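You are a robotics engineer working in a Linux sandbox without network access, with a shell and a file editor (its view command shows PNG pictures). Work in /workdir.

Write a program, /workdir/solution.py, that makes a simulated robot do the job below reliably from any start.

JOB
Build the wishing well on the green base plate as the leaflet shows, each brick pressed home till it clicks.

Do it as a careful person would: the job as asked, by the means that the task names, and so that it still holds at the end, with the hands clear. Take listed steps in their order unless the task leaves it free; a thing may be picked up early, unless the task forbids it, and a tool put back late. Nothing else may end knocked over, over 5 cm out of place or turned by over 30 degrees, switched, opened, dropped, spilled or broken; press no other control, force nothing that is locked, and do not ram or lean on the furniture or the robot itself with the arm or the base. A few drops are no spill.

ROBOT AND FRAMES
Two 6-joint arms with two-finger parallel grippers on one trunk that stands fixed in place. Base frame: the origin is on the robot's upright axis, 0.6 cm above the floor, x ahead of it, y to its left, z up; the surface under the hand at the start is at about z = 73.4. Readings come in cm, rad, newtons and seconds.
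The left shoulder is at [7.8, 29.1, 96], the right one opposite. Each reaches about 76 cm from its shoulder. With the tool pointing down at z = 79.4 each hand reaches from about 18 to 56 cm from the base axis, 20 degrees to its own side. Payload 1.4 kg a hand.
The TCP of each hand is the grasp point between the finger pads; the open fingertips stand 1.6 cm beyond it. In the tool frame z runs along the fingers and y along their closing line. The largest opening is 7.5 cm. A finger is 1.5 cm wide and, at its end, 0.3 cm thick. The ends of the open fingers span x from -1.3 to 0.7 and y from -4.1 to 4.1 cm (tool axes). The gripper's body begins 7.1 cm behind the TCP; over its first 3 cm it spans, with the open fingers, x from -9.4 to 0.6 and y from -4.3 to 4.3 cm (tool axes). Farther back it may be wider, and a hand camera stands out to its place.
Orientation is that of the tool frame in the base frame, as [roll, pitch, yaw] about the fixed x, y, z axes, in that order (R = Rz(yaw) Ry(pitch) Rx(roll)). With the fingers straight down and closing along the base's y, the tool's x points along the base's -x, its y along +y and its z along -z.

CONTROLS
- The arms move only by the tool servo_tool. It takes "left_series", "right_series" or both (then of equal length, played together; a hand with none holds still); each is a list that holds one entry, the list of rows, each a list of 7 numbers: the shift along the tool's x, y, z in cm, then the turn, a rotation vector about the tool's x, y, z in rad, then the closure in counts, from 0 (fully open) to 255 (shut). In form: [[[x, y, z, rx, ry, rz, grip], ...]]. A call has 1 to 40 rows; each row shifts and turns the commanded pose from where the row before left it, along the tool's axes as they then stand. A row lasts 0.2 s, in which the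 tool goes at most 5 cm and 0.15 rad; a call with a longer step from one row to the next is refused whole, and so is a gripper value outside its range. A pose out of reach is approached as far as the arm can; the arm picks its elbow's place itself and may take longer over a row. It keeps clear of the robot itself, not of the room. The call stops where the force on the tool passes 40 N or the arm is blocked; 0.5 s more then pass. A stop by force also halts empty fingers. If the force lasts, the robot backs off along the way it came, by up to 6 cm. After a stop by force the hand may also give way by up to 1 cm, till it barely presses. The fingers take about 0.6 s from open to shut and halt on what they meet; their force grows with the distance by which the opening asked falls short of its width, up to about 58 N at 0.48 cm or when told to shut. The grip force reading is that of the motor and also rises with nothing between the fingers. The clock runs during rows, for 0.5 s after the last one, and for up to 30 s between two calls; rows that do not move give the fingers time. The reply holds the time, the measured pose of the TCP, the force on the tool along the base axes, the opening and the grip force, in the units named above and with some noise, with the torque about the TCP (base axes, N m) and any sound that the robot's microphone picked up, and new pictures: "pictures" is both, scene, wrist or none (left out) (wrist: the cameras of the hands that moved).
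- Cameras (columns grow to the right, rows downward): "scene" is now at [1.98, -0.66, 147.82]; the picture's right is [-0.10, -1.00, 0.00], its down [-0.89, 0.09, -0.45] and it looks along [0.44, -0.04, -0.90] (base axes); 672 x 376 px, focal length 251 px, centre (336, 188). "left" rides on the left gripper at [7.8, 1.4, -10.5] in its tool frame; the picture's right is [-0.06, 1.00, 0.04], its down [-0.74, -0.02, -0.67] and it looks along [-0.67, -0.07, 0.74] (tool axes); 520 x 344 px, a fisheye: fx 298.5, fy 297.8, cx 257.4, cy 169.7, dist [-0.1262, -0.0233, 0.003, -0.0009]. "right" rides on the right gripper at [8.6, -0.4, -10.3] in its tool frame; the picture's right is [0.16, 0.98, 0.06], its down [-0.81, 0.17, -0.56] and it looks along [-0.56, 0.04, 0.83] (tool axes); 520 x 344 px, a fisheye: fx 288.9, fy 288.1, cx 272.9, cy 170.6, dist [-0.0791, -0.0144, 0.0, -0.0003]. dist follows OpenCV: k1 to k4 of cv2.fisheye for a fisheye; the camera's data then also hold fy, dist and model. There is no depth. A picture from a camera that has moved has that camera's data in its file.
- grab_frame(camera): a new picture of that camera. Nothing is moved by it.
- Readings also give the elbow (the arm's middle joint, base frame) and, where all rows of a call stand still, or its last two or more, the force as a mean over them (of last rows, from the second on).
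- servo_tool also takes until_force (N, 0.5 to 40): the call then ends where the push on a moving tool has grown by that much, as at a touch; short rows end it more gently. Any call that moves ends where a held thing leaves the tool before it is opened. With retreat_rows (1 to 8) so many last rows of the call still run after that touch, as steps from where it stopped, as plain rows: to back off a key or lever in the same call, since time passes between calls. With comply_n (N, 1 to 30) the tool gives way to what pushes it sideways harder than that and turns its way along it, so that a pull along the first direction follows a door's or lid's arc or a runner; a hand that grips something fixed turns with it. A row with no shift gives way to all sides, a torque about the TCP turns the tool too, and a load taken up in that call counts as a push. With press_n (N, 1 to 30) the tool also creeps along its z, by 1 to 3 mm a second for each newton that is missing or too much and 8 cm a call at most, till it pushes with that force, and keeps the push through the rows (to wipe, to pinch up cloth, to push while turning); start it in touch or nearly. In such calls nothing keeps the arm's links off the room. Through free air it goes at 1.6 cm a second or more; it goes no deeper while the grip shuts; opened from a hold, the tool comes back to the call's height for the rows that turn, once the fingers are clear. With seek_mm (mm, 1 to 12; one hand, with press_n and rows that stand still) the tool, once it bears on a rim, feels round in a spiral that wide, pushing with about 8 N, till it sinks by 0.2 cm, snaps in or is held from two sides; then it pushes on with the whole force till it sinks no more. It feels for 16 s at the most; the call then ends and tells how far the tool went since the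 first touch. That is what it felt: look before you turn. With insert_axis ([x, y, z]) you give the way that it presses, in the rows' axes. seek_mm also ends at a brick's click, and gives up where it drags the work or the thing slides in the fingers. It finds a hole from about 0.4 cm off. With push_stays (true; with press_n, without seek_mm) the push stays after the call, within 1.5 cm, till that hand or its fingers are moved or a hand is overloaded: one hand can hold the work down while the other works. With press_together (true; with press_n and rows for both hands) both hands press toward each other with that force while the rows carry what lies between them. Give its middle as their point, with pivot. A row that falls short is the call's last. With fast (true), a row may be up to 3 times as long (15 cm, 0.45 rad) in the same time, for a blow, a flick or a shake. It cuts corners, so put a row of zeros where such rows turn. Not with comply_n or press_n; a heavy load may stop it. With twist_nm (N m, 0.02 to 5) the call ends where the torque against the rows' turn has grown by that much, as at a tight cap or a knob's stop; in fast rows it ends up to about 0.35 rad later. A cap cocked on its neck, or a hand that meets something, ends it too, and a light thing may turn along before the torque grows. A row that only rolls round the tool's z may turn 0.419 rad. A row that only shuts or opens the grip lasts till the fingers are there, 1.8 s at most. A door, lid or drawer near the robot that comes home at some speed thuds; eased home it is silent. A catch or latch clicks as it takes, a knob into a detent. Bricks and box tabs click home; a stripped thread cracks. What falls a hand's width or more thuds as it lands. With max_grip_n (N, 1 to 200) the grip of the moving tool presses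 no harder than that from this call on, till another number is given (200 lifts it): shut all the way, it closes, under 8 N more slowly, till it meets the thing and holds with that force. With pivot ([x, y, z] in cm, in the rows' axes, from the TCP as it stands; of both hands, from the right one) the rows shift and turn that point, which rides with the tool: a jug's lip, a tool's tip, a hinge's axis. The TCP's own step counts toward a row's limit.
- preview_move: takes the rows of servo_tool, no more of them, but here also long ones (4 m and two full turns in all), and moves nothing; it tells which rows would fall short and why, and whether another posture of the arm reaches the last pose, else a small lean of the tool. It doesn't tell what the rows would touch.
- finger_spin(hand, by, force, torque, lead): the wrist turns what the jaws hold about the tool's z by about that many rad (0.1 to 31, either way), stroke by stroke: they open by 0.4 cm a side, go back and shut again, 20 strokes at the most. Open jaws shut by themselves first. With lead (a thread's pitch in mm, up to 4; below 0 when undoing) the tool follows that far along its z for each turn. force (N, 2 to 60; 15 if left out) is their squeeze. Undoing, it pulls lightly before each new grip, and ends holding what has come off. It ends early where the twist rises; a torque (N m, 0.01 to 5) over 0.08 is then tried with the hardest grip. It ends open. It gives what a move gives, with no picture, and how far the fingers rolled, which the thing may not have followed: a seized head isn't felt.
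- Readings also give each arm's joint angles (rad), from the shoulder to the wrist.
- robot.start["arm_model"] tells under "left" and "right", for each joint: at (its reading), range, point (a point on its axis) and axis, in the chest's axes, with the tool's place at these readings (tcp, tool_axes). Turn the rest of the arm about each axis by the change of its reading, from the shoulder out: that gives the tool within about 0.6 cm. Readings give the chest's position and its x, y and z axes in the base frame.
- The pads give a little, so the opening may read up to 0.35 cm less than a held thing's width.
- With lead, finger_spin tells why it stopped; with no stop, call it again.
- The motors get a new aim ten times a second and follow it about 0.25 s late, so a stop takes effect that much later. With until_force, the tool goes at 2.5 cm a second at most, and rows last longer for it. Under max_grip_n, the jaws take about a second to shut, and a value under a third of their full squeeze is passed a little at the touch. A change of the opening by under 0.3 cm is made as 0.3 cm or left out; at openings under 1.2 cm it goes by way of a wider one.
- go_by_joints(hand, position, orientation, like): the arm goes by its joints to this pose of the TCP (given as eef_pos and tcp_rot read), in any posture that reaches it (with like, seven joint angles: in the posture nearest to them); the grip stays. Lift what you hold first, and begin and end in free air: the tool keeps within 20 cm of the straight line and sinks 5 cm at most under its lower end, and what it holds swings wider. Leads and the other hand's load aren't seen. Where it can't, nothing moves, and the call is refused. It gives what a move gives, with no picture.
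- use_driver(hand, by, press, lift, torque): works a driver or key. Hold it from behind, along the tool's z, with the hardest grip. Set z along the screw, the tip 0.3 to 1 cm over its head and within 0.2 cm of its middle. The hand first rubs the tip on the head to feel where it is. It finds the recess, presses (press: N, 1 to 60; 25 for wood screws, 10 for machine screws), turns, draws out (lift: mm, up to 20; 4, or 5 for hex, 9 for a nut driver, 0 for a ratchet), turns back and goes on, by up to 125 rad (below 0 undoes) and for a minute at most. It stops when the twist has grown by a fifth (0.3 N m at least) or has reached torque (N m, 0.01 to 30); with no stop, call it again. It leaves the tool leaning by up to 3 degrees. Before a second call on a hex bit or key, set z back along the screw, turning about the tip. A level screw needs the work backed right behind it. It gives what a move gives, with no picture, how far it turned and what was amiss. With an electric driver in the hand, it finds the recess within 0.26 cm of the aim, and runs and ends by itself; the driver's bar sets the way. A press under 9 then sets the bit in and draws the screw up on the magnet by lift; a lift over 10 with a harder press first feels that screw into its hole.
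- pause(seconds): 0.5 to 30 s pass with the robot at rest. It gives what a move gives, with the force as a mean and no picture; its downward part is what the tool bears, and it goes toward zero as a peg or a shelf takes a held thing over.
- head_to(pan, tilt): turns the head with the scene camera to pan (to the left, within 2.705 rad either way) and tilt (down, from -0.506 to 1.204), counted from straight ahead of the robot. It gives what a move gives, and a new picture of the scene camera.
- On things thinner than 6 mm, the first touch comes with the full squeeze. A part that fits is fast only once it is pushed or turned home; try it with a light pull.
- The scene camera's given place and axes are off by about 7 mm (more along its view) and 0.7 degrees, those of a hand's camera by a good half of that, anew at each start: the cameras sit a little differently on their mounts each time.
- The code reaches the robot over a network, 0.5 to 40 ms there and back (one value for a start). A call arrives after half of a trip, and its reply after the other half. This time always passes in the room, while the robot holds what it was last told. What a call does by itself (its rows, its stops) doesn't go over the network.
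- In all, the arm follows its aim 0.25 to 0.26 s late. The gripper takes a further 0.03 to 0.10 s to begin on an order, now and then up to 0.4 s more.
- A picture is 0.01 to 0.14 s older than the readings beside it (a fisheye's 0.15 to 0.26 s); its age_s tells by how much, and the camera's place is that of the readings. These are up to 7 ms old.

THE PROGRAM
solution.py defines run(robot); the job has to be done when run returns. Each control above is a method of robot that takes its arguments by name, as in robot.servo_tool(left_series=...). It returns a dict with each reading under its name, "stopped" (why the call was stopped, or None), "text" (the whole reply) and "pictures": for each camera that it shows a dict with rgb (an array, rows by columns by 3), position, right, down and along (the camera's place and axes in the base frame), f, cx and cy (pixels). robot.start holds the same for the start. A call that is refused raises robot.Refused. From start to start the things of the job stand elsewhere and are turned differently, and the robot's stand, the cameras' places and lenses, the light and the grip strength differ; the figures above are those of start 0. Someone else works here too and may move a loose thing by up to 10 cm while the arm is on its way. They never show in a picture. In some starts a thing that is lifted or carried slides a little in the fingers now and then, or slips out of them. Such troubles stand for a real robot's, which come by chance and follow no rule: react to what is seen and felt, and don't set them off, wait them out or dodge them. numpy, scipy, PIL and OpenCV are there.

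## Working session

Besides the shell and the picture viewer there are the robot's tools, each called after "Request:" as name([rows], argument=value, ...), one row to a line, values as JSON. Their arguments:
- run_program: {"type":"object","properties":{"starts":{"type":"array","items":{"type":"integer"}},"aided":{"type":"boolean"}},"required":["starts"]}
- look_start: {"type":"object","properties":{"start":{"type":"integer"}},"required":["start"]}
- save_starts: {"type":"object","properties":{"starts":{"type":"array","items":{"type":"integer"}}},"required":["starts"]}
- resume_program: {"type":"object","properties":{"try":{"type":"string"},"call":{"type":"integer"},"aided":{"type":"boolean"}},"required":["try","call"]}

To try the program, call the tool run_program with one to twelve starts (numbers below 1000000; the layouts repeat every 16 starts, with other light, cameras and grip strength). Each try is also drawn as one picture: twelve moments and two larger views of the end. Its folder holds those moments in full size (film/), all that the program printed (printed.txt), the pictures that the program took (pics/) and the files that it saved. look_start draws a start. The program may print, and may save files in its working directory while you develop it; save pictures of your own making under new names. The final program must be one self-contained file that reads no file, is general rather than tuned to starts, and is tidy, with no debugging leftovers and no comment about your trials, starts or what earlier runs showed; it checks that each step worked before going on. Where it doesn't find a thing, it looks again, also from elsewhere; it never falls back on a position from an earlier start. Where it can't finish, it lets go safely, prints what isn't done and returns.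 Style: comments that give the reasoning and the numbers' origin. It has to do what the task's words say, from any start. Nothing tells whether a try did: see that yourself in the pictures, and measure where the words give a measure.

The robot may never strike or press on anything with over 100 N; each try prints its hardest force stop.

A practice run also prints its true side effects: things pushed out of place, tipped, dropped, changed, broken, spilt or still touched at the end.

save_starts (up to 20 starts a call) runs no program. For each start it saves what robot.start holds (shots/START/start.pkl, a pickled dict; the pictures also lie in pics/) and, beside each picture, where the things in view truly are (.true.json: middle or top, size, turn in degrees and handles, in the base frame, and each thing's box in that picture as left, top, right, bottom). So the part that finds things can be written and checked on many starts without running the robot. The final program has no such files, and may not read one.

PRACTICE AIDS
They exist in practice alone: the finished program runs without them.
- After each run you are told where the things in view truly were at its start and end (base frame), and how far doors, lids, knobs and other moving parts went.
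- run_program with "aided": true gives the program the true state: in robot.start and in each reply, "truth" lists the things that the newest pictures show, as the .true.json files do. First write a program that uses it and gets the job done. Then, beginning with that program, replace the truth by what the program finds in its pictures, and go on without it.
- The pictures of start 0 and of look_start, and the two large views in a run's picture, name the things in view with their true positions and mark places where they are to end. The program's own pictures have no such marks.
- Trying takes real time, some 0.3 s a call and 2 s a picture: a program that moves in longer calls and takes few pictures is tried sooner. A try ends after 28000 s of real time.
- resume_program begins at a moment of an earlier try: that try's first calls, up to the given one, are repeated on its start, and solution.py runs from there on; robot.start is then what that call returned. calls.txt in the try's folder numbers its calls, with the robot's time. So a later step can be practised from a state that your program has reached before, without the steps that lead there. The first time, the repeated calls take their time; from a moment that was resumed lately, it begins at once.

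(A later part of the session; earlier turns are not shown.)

```bash
cd /workdir && wc -l src/*.py && cat src/p1_geometry.py src/p2_shapes.py
```

```text
    79 src/dev.py
    70 src/lib0.py
    40 src/lib1.py
    91 src/lib2.py
    94 src/p1_geometry.py
   167 src/p2_shapes.py
   351 src/p3_vision.py
    59 src/p4_kinematics.py
    88 src/p5_survey.py
   169 src/p6_arm.py
   138 src/p7_find.py
    64 src/p8_plan.py
   197 src/p9_site.py
   194 src/pa_choose.py
   441 src/pb_build.py
    64 src/rec.py
  2306 total
import re
from collections import namedtuple
from contextlib import suppress
from functools import cache, cached_property
from itertools import product

import cv2
import numpy as np
from scipy import ndimage
from scipy.optimize import least_squares
from scipy.spatial.transform import Rotation

# --------------------------------------------------------------------------------------
# Poses (4 x 4 matrices; cm and rad)
# --------------------------------------------------------------------------------------

DEG = np.pi / 180
UP = np.array([0.0, 0.0, 1.0])
DOWN = np.diag([-1.0, 1.0, -1.0])  # the tool's axes with the fingers straight down


def rot(vector):
    return cv2.Rodrigues(np.asarray(vector, float))[0]


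def rotvec(R):
    return Rotation.from_matrix(R).as_rotvec()


def rot_x(angle):
    return rot([angle, 0, 0])


def rot_y(angle):
    return rot([0, angle, 0])


def rot_z(angle):
    return rot([0, 0, angle])


def pose(R=np.eye(3), p=(0, 0, 0)):
    T = np.eye(4)
    T[:3, :3], T[:3, 3] = R, p
    return T


def shift(x, y, z):
    return pose(p=(x, y, z))


def raised(T, height):
    return shift(0, 0, height) @ T


def inv(T):
    return pose(T[:3, :3].T, -T[:3, :3].T @ T[:3, 3])


def apply(T, points):
    return np.asarray(points, float) @ T[:3, :3].T + T[:3, 3]


def nudge(step):
    """The pose made of a shift (first three numbers) and a rotation vector."""
    return pose(rot(step[3:]), step[:3])


def offset(A, B):
    """The step from A to B in A's axes, so that A @ nudge(step) is B."""
    D = inv(A) @ B
    return np.r_[D[:3, 3], rotvec(D[:3, :3])]


def yaw_of(T):
    return np.arctan2(T[1, 0] - T[0, 1], T[0, 0] + T[1, 1])


def levelled(T):
    return pose(rot_z(yaw_of(T)), T[:3, 3])


def tilt_of(T):
    return np.arccos(np.clip(T[2, 2], -1, 1))


def wrap(angle, period=2 * np.pi):
    return (angle + period / 2) % period - period / 2


def norm(vector):
    return float(np.linalg.norm(vector))


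# --------------------------------------------------------------------------------------
# The bricks and the model of the leaflet
# --------------------------------------------------------------------------------------

# The set is of the common double size: studs 1.6 cm apart, a brick three plates high.
PITCH, PLATE_H, BRICK_H = 1.6, 0.64, 1.92
STUD_R, BORE_R, STUD_H = 0.46, 0.28, 0.42
SEAM = 0.008  # each side stands back this far from the grid
SLOPE_LIP = 0.62  # the upright edge at a slope's low end


class Solid:
    """A convex body, given by planes n.x <= d, or an upright cylinder, with studs on top.

    A brick's frame lies in the middle of its underside, with z up and x along its length;
    a slope falls toward +x."""

    def __init__(self, planes, corners, radius=None, studs=None, height=0.0):
        self.planes = np.array(planes, np.float32)
        self.corners = np.array(corners, float)
        self.radius, self.studs, self.height = radius, studs, height

    def cast(self, eye, rays):
        """For rays (3 x n) from the eye: distance, face number and two shading values."""
        eye = eye.astype(np.float32)
        along = self.planes[:, :3] @ rays + np.float32(1e-9)
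        reach = (self.planes[:, 3] - self.planes[:, :3] @ eye)[:, None] / along
        enter = np.where(along < 0, reach, -np.inf)
        face, near = enter.argmax(0), enter.max(0)
        far = np.where(along > 0, reach, np.inf).min(0)
        shade = np.full((2, len(near)), np.nan, np.float32)  # NaN marks a flat face
        if self.radius:
            first, last = cross_circle(eye[:2, None], rays[:2], self.radius)
            side = first > near
            near, far = np.maximum(near, first), np.minimum(far, last)
            face[side] = 2
            shade[:, side] = (eye[:2, None] + near[side] * rays[:2, side]) / self.radius
        near[(near > far) | (near <= 0)] = np.inf
        if self.studs:
            self.cast_studs(eye, rays, near, face, shade)
        return near, face, shade

    def cast_studs(self, eye, rays, near, face, shade):
        """Adds the hollow studs: faces 8 (wall), 9 (rim), 10 (bore) and 11 (bore's floor)."""
        (x0, nx), (y0, ny) = self.studs
        fall = rays[2] - np.float32(1e-7)
        top, foot = (self.height + STUD_H - eye[2]) / fall, (self.height - eye[2]) / fall
        if nx * ny <= 4 and eye[2] < 0.4 * norm(eye):  # seen from the side: try each stud
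            centres = [np.float32([[x0 + i * PITCH], [y0 + j * PITCH]])
                       for i in range(nx) for j in range(ny)]
        else:  # seen from above, a ray can only meet the stud that it passes nearest to
            first = np.float32([[x0], [y0]])
            cell = np.rint((eye[:2, None] + (top + foot) / 2 * rays[:2] - first) / PITCH)
            centres = [first + PITCH * np.clip(cell, 0, np.float32([[nx - 1], [ny - 1]]))]
        for centre in centres:
            start = np.broadcast_to(eye[:2, None] - centre, rays[:2].shape)
            enter, leave = cross_circle(start, rays[:2], STUD_R)
            at = np.maximum(enter, np.minimum(top, foot))
            hit = np.flatnonzero((at < np.minimum(leave, np.maximum(top, foot))) & (at < near))
            spot = start[:, hit] + at[hit] * rays[:2, hit]
            radius = np.hypot(*spot) + 1e-6
            wall = enter[hit] > top[hit]
            bore = ~wall & (radius < BORE_R)
            back = cross_circle(start[:, hit], rays[:2, hit], BORE_R)[1]
            floor = bore & (back > foot[hit])
            # The rim is rounded off to both sides, so its shading turns with the radius.
            lean = np.where(wall, 1, (2 * radius - STUD_R - BORE_R) / (STUD_R - BORE_R))
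            inside = (start[:, hit] + np.minimum(back, foot[hit]) * rays[:2, hit]) / BORE_R
            near[hit] = at[hit]
            face[hit] = 9 - wall + bore + floor.astype(int)
            shade[:, hit] = np.where(bore, inside, spot / radius * lean)


def cross_circle(start, rays, radius):
    """Where rays in the plane enter and leave a circle about the origin."""
    a = rays[0] ** 2 + rays[1] ** 2 + np.float32(1e-9)
    middle = -(start[0] * rays[0] + start[1] * rays[1]) / a
    room = radius ** 2 - (start[0] * rays[1] - start[1] * rays[0]) ** 2 / a
    half = np.where(room > 0, np.sqrt(np.abs(room) / a), np.float32(-1e6))
    return middle - half, middle + half


def box_planes(x0, x1, y0, y1, z0, z1):
    return [(0, 0, 1, z1), (0, 0, -1, -z0), (1, 0, 0, x1), (-1, 0, 0, -x0),
            (0, 1, 0, y1), (0, -1, 0, -y0)]


def box_corners(x0, x1, y0, y1, z0, z1):
    return [(x, y, z) for x in (x0, x1) for y in (y0, y1) for z in (z0, z1)]


class Kind(Solid):
    """A kind of brick. It looks the same again after a turn by its period."""

    def __init__(self, name, colour, nx, ny, height, form="box"):
        self.name, self.colour, self.form = name, colour, form
        self.half = hx, hy = nx * PITCH / 2 - SEAM, ny * PITCH / 2 - SEAM
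        self.period = 2 * np.pi if form == "slope" else np.pi / 2 if nx == ny else np.pi
        self.top = height + (0 if form == "tile" else STUD_H)
        planes = box_planes(-hx, hx, -hy, hy, 0, height)
        studs = [((1 - nx) * PITCH / 2, nx), ((1 - ny) * PITCH / 2, ny)]
        if form == "slope":
            planes.append(((height - SLOPE_LIP) / hx, 0, 1, height))
            studs[0] = (-PITCH / 2, 1)
        super().__init__(planes[:2] if form == "round" else planes,
                         box_corners(-hx, hx, -hy, hy, 0, self.top),
                         hx if form == "round" else None,
                         None if form == "tile" else studs, height)


BASE = Kind("green base plate", "green", 8, 8, PLATE_H)
TILE = Kind("blue tile", "blue", 2, 2, PLATE_H, "tile")
LONG = Kind("grey 2x6 brick", "grey", 6, 2, BRICK_H)
GREY = Kind("grey 2x2 brick", "grey", 2, 2, BRICK_H)
WHITE = Kind("white round brick", "white", 2, 2, BRICK_H, "round")
PINK = Kind("pink round brick", "pink", 2, 2, BRICK_H, "round")
BEAM = Kind("brown 2x6 plate", "brown", 6, 2, PLATE_H)
PURPLE = Kind("purple 2x2 brick", "purple", 2, 2, BRICK_H)
SLOPE = Kind("purple slope", "purple", 2, 2, BRICK_H, "slope")
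YELLOW = Kind("yellow round brick", "yellow", 2, 2, BRICK_H, "round")


def seat(x, y, plates, turn=0.0):
    """A brick's pose on the base plate: studs from its middle and height in plates."""
    return pose(rot_z(turn), (x * PITCH, y * PITCH, plates * PLATE_H))


# Steps 2 to 10 of the leaflet, in its order (step 1 is the base plate itself).
LEAFLET = [
    (2, TILE, seat(0, 0, 1)),
    (3, LONG, seat(0, 2, 1)), (3, LONG, seat(0, -2, 1)),
    (4, GREY, seat(2, 0, 1)), (4, GREY, seat(-2, 0, 1)),
    (5, WHITE, seat(2, 0, 4)), (5, WHITE, seat(-2, 0, 4)),
    (6, PINK, seat(2, 0, 7)), (6, PINK, seat(-2, 0, 7)),
    (7, BEAM, seat(0, 0, 10)),
    (8, PURPLE, seat(0, 0, 11)), (8, SLOPE, seat(2, 0, 11)), (8, SLOPE, seat(-2, 0, 11, np.pi)),
    (9, SLOPE, seat(1, 0, 14)), (9, SLOPE, seat(-1, 0, 14, np.pi)),
    (10, YELLOW, seat(0, 0, 17)),
]

# A finger in the tool's frame, measured in pictures: its end, its straight edge toward the
# camera, the slanting edge at its back, and its thickness, which grows in two stretches
# (thickness carried on to the end, growth for each cm).
TIP_Z, FINGER_FRONT, FINGER_BACK, FINGER_SLANT = 1.6, 0.6, -0.7, 0.717
FINGER_TAPERS = ((0.258, 0.182), (-0.376, 0.416))


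def finger_solid(side, thickness, growth):
    planes = [(0, 0, 1, TIP_Z), (0, 0, -1, 8), (1, 0, 0, FINGER_FRONT), (0, -side, 0, 0),
              (-1, 0, FINGER_SLANT, FINGER_SLANT * TIP_Z - FINGER_BACK),
              (0, side, growth, thickness + growth * TIP_Z)]
    root = side * (thickness + growth * (8 + TIP_Z))
    return Solid(planes, box_corners(FINGER_BACK, FINGER_FRONT, 0, side * 0.3, TIP_Z, TIP_Z)
                 + box_corners(-8, FINGER_FRONT, 0, root, -8, -8))


FINGERS = [(side, finger_solid(side, *taper)) for side in (1, -1) for taper in FINGER_TAPERS]
# A box round the fingers' roots and their rails, which hide the rest of the picture.
PALM = Solid(box_planes(-9.4, 0.7, -7, 7, -8, -5.5), box_corners(-9.4, 0.7, -7, 7, -8, -5.5))


def finger_parts(opening):
    """The fingers as (solid, pose in the tool's frame, number shared by one finger)."""
    apart = opening + 0.11  # a brick's width less the opening that is read when holding it
    return [(solid, shift(0, side * apart / 2, 0), ("finger", side)) for side, solid in FINGERS]
```

```bash
cd /workdir && cat src/p3_vision.py src/p4_kinematics.py
```

```text
# --------------------------------------------------------------------------------------
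# Seeing: known shapes are drawn into the picture and moved till they explain it
# --------------------------------------------------------------------------------------

FACES = 12  # face numbers of one solid
PATCH, RIM = 18, 3  # the side of a patch and the margin for its blur, in pixels
BLUR = 1.1  # the lens's blur with our own smoothing, in pixels
GRAIN = 1.5  # what is left of the picture's noise, in grey levels
OPPONENT = np.float32([[0.58, 0.58, 0.58], [0.71, -0.71, 0], [0.41, 0.41, -0.82]])
_gap = np.arange(PATCH)[:, None] + RIM - np.arange(PATCH + 2 * RIM)
SMOOTH = np.float32(np.exp(-_gap ** 2 / (2 * BLUR ** 2)))
SMOOTH /= SMOOTH.sum(1, keepdims=True)
SMOOTH_BETWEEN = (SMOOTH[:, 1:] + SMOOTH[:, :-1]) / 2  # for values between two pixels


class Lens:
    """Turns points in a camera's frame into pixels, and pixels into rays."""

    def __init__(self, picture):
        self.focal = np.array([picture["f"], picture.get("fy", picture["f"])])
        self.centre = np.array([picture["cx"], picture["cy"]])
        self.size = picture["rgb"].shape[1::-1]
        self.angles = np.linspace(0, 1.2, 600)
        if picture.get("model") == "fisheye":
            bend = sum(k * self.angles ** (2 * i + 2) for i, k in enumerate(picture["dist"]))
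            radii = self.angles * (1 + bend)
        else:
            radii = np.tan(self.angles)
        self.radii = np.maximum.accumulate(radii) + 1e-6 * self.angles
        self.tables = {}

    def project(self, points):
        points = np.asarray(points, float)
        aside = np.hypot(points[..., 0], points[..., 1]) + 1e-9
        radius = np.interp(np.arctan2(aside, points[..., 2]), self.angles, self.radii)
        return self.centre + self.focal * points[..., :2] * (radius / aside)[..., None]

    def rays(self, pixels):
        flat = (np.asarray(pixels, float) - self.centre) / self.focal
        radius = np.linalg.norm(flat, axis=-1, keepdims=True) + 1e-9
        angle = np.interp(radius, self.radii, self.angles)
        return np.concatenate([flat / radius * np.sin(angle), np.cos(angle)], -1)

    def table(self, step):
        """For a picture shrunk by step: each pixel's ray, and pixels per sideways radian."""
        if step not in self.tables:
            rows, cols = np.mgrid[:self.size[1] // step, :self.size[0] // step]
            pixels = np.stack([cols, rows], -1) * step + (step - 1) / 2
            # Rays are staggered within their pixels, so that blurred edges fall between them.
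            stagger = np.stack([(rows * 2 + cols // 5) % 5, (cols * 2 + rows // 5) % 5], -1)
            rays = self.rays(pixels + (stagger - 2) / 5 * step)
            spread = np.stack([self.rays(pixels + d) - self.rays(pixels - d)
                               for d in np.eye(2) * step / 2] + [self.rays(pixels)], -1)
            gain = np.linalg.inv(spread + 1e-7 * np.eye(3))[..., :2, :]
            self.tables[step] = np.float32(rays), np.float32(np.clip(gain, -3e3, 3e3))
        return self.tables[step]


class Drawing:
    """Solids (solid, pose in the camera's frame, name) cast into a window of the picture."""

    def __init__(self, lens, step, window, parts):
        x0, y0, x1, y1 = window
        self.rays = lens.table(step)[0][y0:y1, x0:x1]
        size = self.rays.shape[:2]
        self.depth = np.full(size, np.inf, np.float32)
        self.label = np.zeros(size, np.int32)
        self.part = np.full(size, -1, np.int32)
        self.shade = np.full(size + (2,), np.nan, np.float32)
        names = [name for _, _, name in parts]
        for index, (solid, T, name) in enumerate(parts):
            inside = np.zeros(size, np.uint8)
            hull = cv2.convexHull(np.int32(outline(lens, solid, T) / step - (x0, y0)))
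            cv2.fillConvexPoly(inside, hull, 1)
            cv2.polylines(inside, [hull], True, 1, 4)
            rows, cols = np.nonzero(inside)
            if len(rows) == 0:
                continue
            rays = np.float32(T[:3, :3].T) @ self.rays[rows, cols].T
            depth, face, shade = solid.cast(inv(T)[:3, 3], rays)
            front = depth < self.depth[rows, cols]
            where = rows[front], cols[front]
            self.depth[where], self.part[where] = depth[front], index
            self.label[where] = 1 + FACES * names.index(name) + face[front]
            self.shade[where] = shade.T[front]


def outline(lens, solid, T):
    """Pixels round a solid: its corners and, as a fisheye bends edges, points between."""
    corners = apply(T, solid.corners)
    return lens.project(((corners[:, None] + corners) / 2).reshape(-1, 3))


def moved(T, parts):
    return [(solid, T @ local, name) for solid, local, name in parts]


def alone(kind):
    return [(kind, np.eye(4), "loose")]


def edge_field(image):
    """Edges as vectors at twice their angle, which is blind to the sign of the contrast."""
    gx = cv2.Sobel(image, cv2.CV_32F, 1, 0, scale=1 / 8).reshape(*image.shape[:2], -1)
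    gy = cv2.Sobel(image, cv2.CV_32F, 0, 1, scale=1 / 8).reshape(gx.shape)
    return np.stack([(gx * gx - gy * gy).sum(-1), 2 * (gx * gy).sum(-1)], -1)


def edge_distance(mask):
    """Each pixel's distance from the edge of a mask, below zero inside."""
    mask = np.uint8(mask)
    distance = (cv2.distanceTransform(1 - mask, cv2.DIST_L2, 5)
                - cv2.distanceTransform(mask, cv2.DIST_L2, 5))
    return cv2.GaussianBlur(np.clip(distance, -200, 200), (0, 0), 1)


def camera_pose(picture):
    axes = np.array([picture[k] for k in ("right", "down", "along")], float).T
    return pose(Rotation.from_matrix(axes).as_matrix(), picture["position"])


class View:
    """One picture, with the means to find and to fit shapes in it.

    hand holds the parts of the gripper that stand in the picture, in the camera's frame."""

    def __init__(self, picture, lens, camera, hand=()):
        self.lens, self.rgb = lens, np.asarray(picture["rgb"])
        self.camera, self.hand = camera, list(hand)
        self.images, self.fields = {}, {}

    @cached_property
    def free(self):
        """1 for the pixels that show the room, 0 for the hand and a fisheye's black corners."""
        size = np.array(self.lens.size) // 2
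        hidden = np.uint8(Drawing(self.lens, 2, (0, 0, *size), self.hand).part >= 0)
        hidden = cv2.resize(hidden, self.lens.size, interpolation=cv2.INTER_NEAREST)
        hidden |= cv2.morphologyEx(np.uint8(self.rgb.max(2) < 8), cv2.MORPH_OPEN, np.ones((7, 7)))
        return np.float32(cv2.dilate(hidden, np.ones((5, 5))) == 0)

    def shows(self, kind, T):
        """The share of a brick at T (camera's frame) that is in the picture and not hidden."""
        pixels = outline(self.lens, kind, T)
        return ndimage.map_coordinates(self.free, pixels.T[::-1], order=0).mean()

    def sample(self, image, points):
        """The values of an image of this view at points in the camera's frame."""
        pixels = self.lens.project(points)
        return ndimage.map_coordinates(image, pixels.T[::-1], order=1, mode="nearest")

    def image(self, step):
        if step not in self.images:
            image = np.float32(self.rgb) @ OPPONENT.T
            if step > 1:
                image = cv2.resize(image, None, fx=1 / step, fy=1 / step,
                                   interpolation=cv2.INTER_AREA)
            self.images[step] = cv2.GaussianBlur(image, (0, 0), 0.5 if step == 1 else 0.95)
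        return self.images[step]

    def window(self, parts, step, margin):
        pixels = np.concatenate([outline(self.lens, solid, T) for solid, T, _ in parts]) / step
        size = np.array(self.lens.size) // step
        return (np.clip(pixels.min(0) - margin, 0, size).astype(int),
                np.clip(pixels.max(0) + margin, 0, size).astype(int))

    def compare(self, parts, T, others, step):
        """How well the parts at pose T explain the picture, and the way to a better pose.

        Gloss and shadows leave no colour to rely on, so in each small patch every face gets
        the colour (with a gradient) that fits best. What is left over tells how the edges
        should move. Returns the gain over a blank patch, summed, and the normal equations
        for a step of T in its own axes."""
        low, high = self.window(moved(T, parts), step, 3)
        cells = (np.array(self.lens.size) // step - 2 * RIM) // PATCH
        low = np.clip((low - RIM) // PATCH, 0, cells) * PATCH
        high = np.clip(-(-(high - RIM) // PATCH), 0, cells) * PATCH + 2 * RIM
        if (high - low <= 2 * RIM).any():
            return 0.0, np.zeros((6, 6)), np.zeros(6)
        drawn = Drawing(self.lens, step, (*low, *high), moved(T, parts) + others)
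        region = np.s_[low[1]:high[1], low[0]:high[0]]
        ours = (drawn.part >= 0) & (drawn.part < len(parts))
        side = PATCH + 2 * RIM

        def tiles(array):
            windows = np.lib.stride_tricks.sliding_window_view(array, (side, side), (0, 1))
            return windows[::PATCH, ::PATCH]

        core = np.s_[..., RIM:-RIM, RIM:-RIM]
        used = tiles(ours)[core].sum((2, 3)) > 8
        count = int(used.sum())
        if count == 0:
            return 0.0, np.zeros((6, 6)), np.zeros(6)

        # Each face in a patch gives three terms: a colour and its change in two directions.
        label = tiles(drawn.label)[used]
        patch = np.arange(count)[:, None, None]
        total = int(label.max()) + 1
        area = np.bincount((patch * total + label).ravel(), minlength=count * total)
        area = area.reshape(count, total)
        rank = np.minimum(np.argsort(np.argsort(-area, 1), 1), 9)[patch, label]
        ramp = np.float32(np.mgrid[:side, :side] / side - 0.5)
        shade = tiles(drawn.shade)[used]
        shade = np.where(np.isnan(shade), ramp, shade)
        faces = int(rank.max()) + 1
        sharp = np.zeros((count, 3, faces, side, side), np.float32)
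        rows, cols = np.ogrid[:side, :side]
        for term, value in enumerate((1, shade[:, 0], shade[:, 1])):
            sharp[patch, term, rank, rows, cols] = value

        def blurred(array, down=SMOOTH, across=SMOOTH):
            half = (array.reshape(-1, array.shape[-1]) @ across.T)
            return (down @ half.reshape(-1, array.shape[-2], PATCH)).reshape(count, -1, PATCH ** 2)

        terms = blurred(sharp)
        seen = tiles(self.image(step)[region])[used][core].reshape(count, 3, -1)
        seen = seen - seen.mean(2, keepdims=True)
        ridge = np.diag(np.repeat(np.float32([0.02, 0.3, 0.3]), faces))
        colours = np.linalg.solve(terms @ terms.swapaxes(1, 2) + ridge,
                                  terms @ seen.swapaxes(1, 2)).swapaxes(1, 2)
        rest = seen - colours @ terms
        spread = (rest ** 2).mean(2) + GRAIN ** 2
        blank = ramp[core].reshape(2, -1) - ramp[core].mean()
        blank_rest = seen - seen @ blank.T @ blank / (blank[0] ** 2).sum()
        gain = np.log(((blank_rest ** 2).mean(2) + GRAIN ** 2) / spread).sum()
        gain -= 0.1 * ((area > 3).sum() - count)  # what any further face gains by chance

        # An edge moves with the nearer of its two sides.
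        depth = np.where(ours, drawn.depth, np.float32(1))
        point = (drawn.rays * depth[..., None] - np.float32(T[:3, 3])) @ np.float32(T[:3, :3])
        slide = self.lens.table(step)[1][region] * (ours / depth)[..., None, None]
        slide = (slide.reshape(-1, 3) @ np.float32(T[:3, :3])).reshape(slide.shape)
        flow = np.concatenate([slide, np.cross(point[:, :, None], slide)], -1)
        flow_x, flow_y = flow[:, :, 0].copy(), flow[:, :, 1].copy()
        np.copyto(flow_x[:, :-1], flow[:, 1:, 0],
                  where=(drawn.depth[:, 1:] < drawn.depth[:, :-1])[..., None])
        np.copyto(flow_y[:-1], flow[1:, :, 1],
                  where=(drawn.depth[1:] < drawn.depth[:-1])[..., None])
        painted = (colours @ sharp.reshape(count, 3 * faces, -1)).reshape(count, 3, 1, side, side)
        change = -blurred(np.diff(painted, axis=4) * tiles(flow_x)[used][:, None, :, :, :-1],
                          across=SMOOTH_BETWEEN)
        change -= blurred(np.diff(painted, axis=3) * tiles(flow_y)[used][:, None, :, :-1],
                          down=SMOOTH_BETWEEN)

        # Pixels and patches that stay unexplained (glints, foreign edges) count for less.
        weight = 1 / (1 + (rest ** 2 / spread[..., None]).sum(1, keepdims=True) / 12)
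        both = np.concatenate([change, rest], 1)
        weighted = terms * weight
        both -= np.linalg.solve(weighted @ terms.swapaxes(1, 2) + ridge,
                                weighted @ both.swapaxes(1, 2)).swapaxes(1, 2) @ terms
        change, rest = both[:, :18].reshape(count, 3, 6, -1), both[:, 18:, :, None]
        # Some 25 neighbouring pixels share one error, for the blur.
        weighted = change * (weight[:, None] / (25 * spread[..., None, None]))
        return (float(gain), np.float64((weighted @ change.swapaxes(2, 3)).sum((0, 1))),
                np.float64((weighted @ rest).sum((0, 1))[:, 0]))

    def fit(self, parts, T, prior, others=(), steps=(2, 1), rounds=7):
        """Refines T. prior(T) gives what else is known, as errors in standard deviations.

        Returns the pose and its gain."""
        gain = 0.0
        size = max(np.abs(apply(local, solid.corners)).max() for solid, local, _ in parts)
        for step in steps:
            for _ in range(rounds):
                gain, H, g = self.compare(parts, T, list(others), step)
                error = prior(T)
                J = np.array([(prior(T @ nudge(d * 1e-4)) - error) / 1e-4 for d in np.eye(6)])
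                move = np.linalg.solve(H + J @ J.T + 1e-3 * np.eye(6), g - J @ error)
                T = T @ nudge(move)
                if norm(move[:3]) + size * norm(move[3:]) < 0.012 * step ** 2:
                    break
        return T, gain

    def fit_outline(self, parts, T, mask, prior, others):
        """Pulls the parts' free outline onto the edge of a mask, also from far off."""
        distance = edge_distance(mask)
        for reach in (12, 4, 1.5):  # pixels; points farther from the edge hardly count
            points = self.outline_points(parts, T, others)
            if len(points) < 12:
                break

            def errors(move):
                gap = self.sample(distance, apply(T @ nudge(move), points)) / reach
                soft = np.sign(gap) * np.sqrt(np.log1p(gap ** 2) * 60 / len(points))
                return np.r_[soft, prior(T @ nudge(move))]

            # The solver scales its trial steps by the start value, so that must not be zero.
            T = T @ nudge(least_squares(lambda x: errors(x - 1), np.ones(6), diff_step=1e-3,
                                        x_scale=[1, 1, 1, 0.1, 0.1, 0.1], method="lm",
                                        max_nfev=100, xtol=1e-3).x - 1)
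        return T

    def outline_share(self, parts, T, mask, others):
        """The share of the parts' free outline that lies on the edge of a mask."""
        gaps = self.sample(edge_distance(mask), apply(T, self.outline_points(parts, T, others)))
        return (np.sum(np.abs(gaps) < 3) + 5) / (len(gaps) + 10)  # a few points tell little

    def outline_points(self, parts, T, others):
        """Points of the parts that border on the background, in the parts' own frame."""
        low, high = self.window(moved(T, parts), 2, 3)
        if (high - low < 4).any():
            return np.zeros((0, 3))
        drawn = Drawing(self.lens, 2, (*low, *high), moved(T, parts) + list(others))
        edge = ((drawn.part >= 0) & ndimage.binary_dilation(drawn.part < 0)
                & ~ndimage.binary_dilation(drawn.part >= len(parts), iterations=3))
        return apply(inv(T), drawn.rays[edge] * drawn.depth[edge, None])

    def edges(self, step):
        """The picture's edges; all from about 5 grey levels a pixel on count alike."""
        if step not in self.fields:
            field = edge_field(self.image(step) if step > 1 else
                               cv2.GaussianBlur(self.image(1), (0, 0), 0.8))
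            free = cv2.resize(self.free, field.shape[1::-1], interpolation=cv2.INTER_AREA)
            self.fields[step] = field * (free / (np.linalg.norm(field, axis=-1) + 20))[..., None]
        return self.fields[step]

    def search(self, parts, T, reach, others=()):
        """Slides the edges of the parts at T over the picture, by up to reach (cm).

        Returns the best match (1 with all edges in place) and the pose that has it."""
        distance, parts = norm(T[:3, 3]), moved(T, parts)
        step = 1 if distance > 24 and reach < 3 and len(parts) == 1 else 2
        low, high = self.window(parts, step, 3)
        if (high - low < 8).any():
            return 0.0, T
        drawn = Drawing(self.lens, step, (*low, *high), parts + list(others))
        hidden, face = drawn.part >= len(parts), (drawn.label - 1) % FACES
        if np.count_nonzero(drawn.label[~hidden]) < 30:
            return 0.0, T
        # A stud's rim looks like the top, and its bore is all dark.
        label = drawn.label - 9 * (face == 9) - (face == 11)
        masks = np.float32(label[..., None] == np.unique(label))
        lines = edge_field(cv2.GaussianBlur(masks, (0, 0), 0.9))
        lines[cv2.dilate(np.uint8(hidden), np.ones((7, 7))) > 0] = 0
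        length = np.linalg.norm(lines, axis=-1, keepdims=True) + 1e-9
        template = lines - length * lines.sum((0, 1)) / length.sum()  # blind to parallel lines
        template /= (template * lines / length).sum() + 1e-6
        r = int(reach / distance * self.lens.focal[0] / step) + 1
        field = cv2.copyMakeBorder(self.edges(step), r, r, r, r, cv2.BORDER_CONSTANT)
        match = cv2.matchTemplate(field[low[1]:high[1] + 2 * r, low[0]:high[0] + 2 * r],
                                  template, cv2.TM_CCORR)
        row, col = np.unravel_index(match.argmax(), match.shape)
        middle = (low + high) / 2 * step
        before, after = self.lens.rays([middle, middle + np.array([col - r, row - r]) * step])
        return float(match[row, col]), pose(rot(np.cross(before, after))) @ T


def near_to(T, spread):
    """A prior: the pose is T, give or take spread (six numbers, in T's axes)."""
    return lambda other: offset(T, other) / spread


# --------------------------------------------------------------------------------------
# The arms' geometry (from arm_model)
# --------------------------------------------------------------------------------------

# A posture is six angles: the base's turn, the upper arm's lean, the elbow's bend, and the
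# wrist's pitch, sideways lean and roll.
UPPER_ARM, FOREARM, SHOULDER_OUT, WRIST_LINK = 26.4, 25.224, 2.0, 7.4
WRIST_TO_TCP = np.array([4.4, 0.0, 16.63])
# The elbow is kept from stretching out, where it might fold to its other side.
LOWEST = np.array([-2.5, -1.5, 0.24, -1.28, -1.5, -2.05])
HIGHEST = np.array([2.5, 2.0, 2.8, 1.77, 1.5, 2.05])


def arm_base(side):
    return np.array([6.0, 30.0 * side, 96.0])


def arm_points(side, q):
    """Shoulder, elbow, forearm's end and wrist in the base frame."""
    leans = np.cumsum(q[1:4])
    lengths = np.array([UPPER_ARM, FOREARM, WRIST_LINK])
    out = SHOULDER_OUT + np.r_[0, np.cumsum(lengths * np.sin(leans))]
    up = np.r_[0, np.cumsum(lengths * np.cos(leans))]
    return arm_base(side) + np.c_[out * np.cos(q[0]), out * np.sin(q[0]), up]


def tool_pose(side, q):
    R = rot_z(q[0]) @ rot_y(q[1] + q[2] + q[3] - np.pi) @ rot_x(q[4]) @ rot_z(q[5]) @ DOWN
    return pose(R, arm_points(side, q)[3] + R @ WRIST_TO_TCP)


def posture(side, T):
    """The inverse of tool_pose. Out of reach, the elbow's bend is 0."""
    wrist = T[:3, 3] - T[:3, :3] @ WRIST_TO_TCP - arm_base(side)
    turn = np.arctan2(wrist[1], wrist[0])
    M = rot_z(-turn) @ T[:3, :3] @ DOWN
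    pitch = np.arctan2(M[0, 2], M[2, 2])
    out = np.hypot(wrist[0], wrist[1]) - SHOULDER_OUT + WRIST_LINK * np.sin(pitch)
    up = wrist[2] + WRIST_LINK * np.cos(pitch)
    stretch = (out ** 2 + up ** 2 - UPPER_ARM ** 2 - FOREARM ** 2) / (2 * UPPER_ARM * FOREARM)
    bend = np.arccos(min(1, max(-1, stretch)))
    lean = np.arctan2(out, up) - np.arctan2(FOREARM * np.sin(bend),
                                            UPPER_ARM + FOREARM * np.cos(bend))
    return np.array([turn, lean, bend, pitch + np.pi - lean - bend,
                     -np.arcsin(M[1, 2]), np.arctan2(M[1, 0], M[1, 1])])


def leeway(q):
    """How far the posture is from the nearest end of a joint's range."""
    return min((q - LOWEST).min(), (HIGHEST - q).min())


def jacobian(side, q):
    """The TCP's shift and turn (base axes) for each joint's turn."""
    T = tool_pose(side, q)
    steps = np.array([offset(T, tool_pose(side, q + d * 1e-4)) / 1e-4 for d in np.eye(6)]).T
    return np.r_[T[:3, :3] @ steps[:3], T[:3, :3] @ steps[3:]]
```

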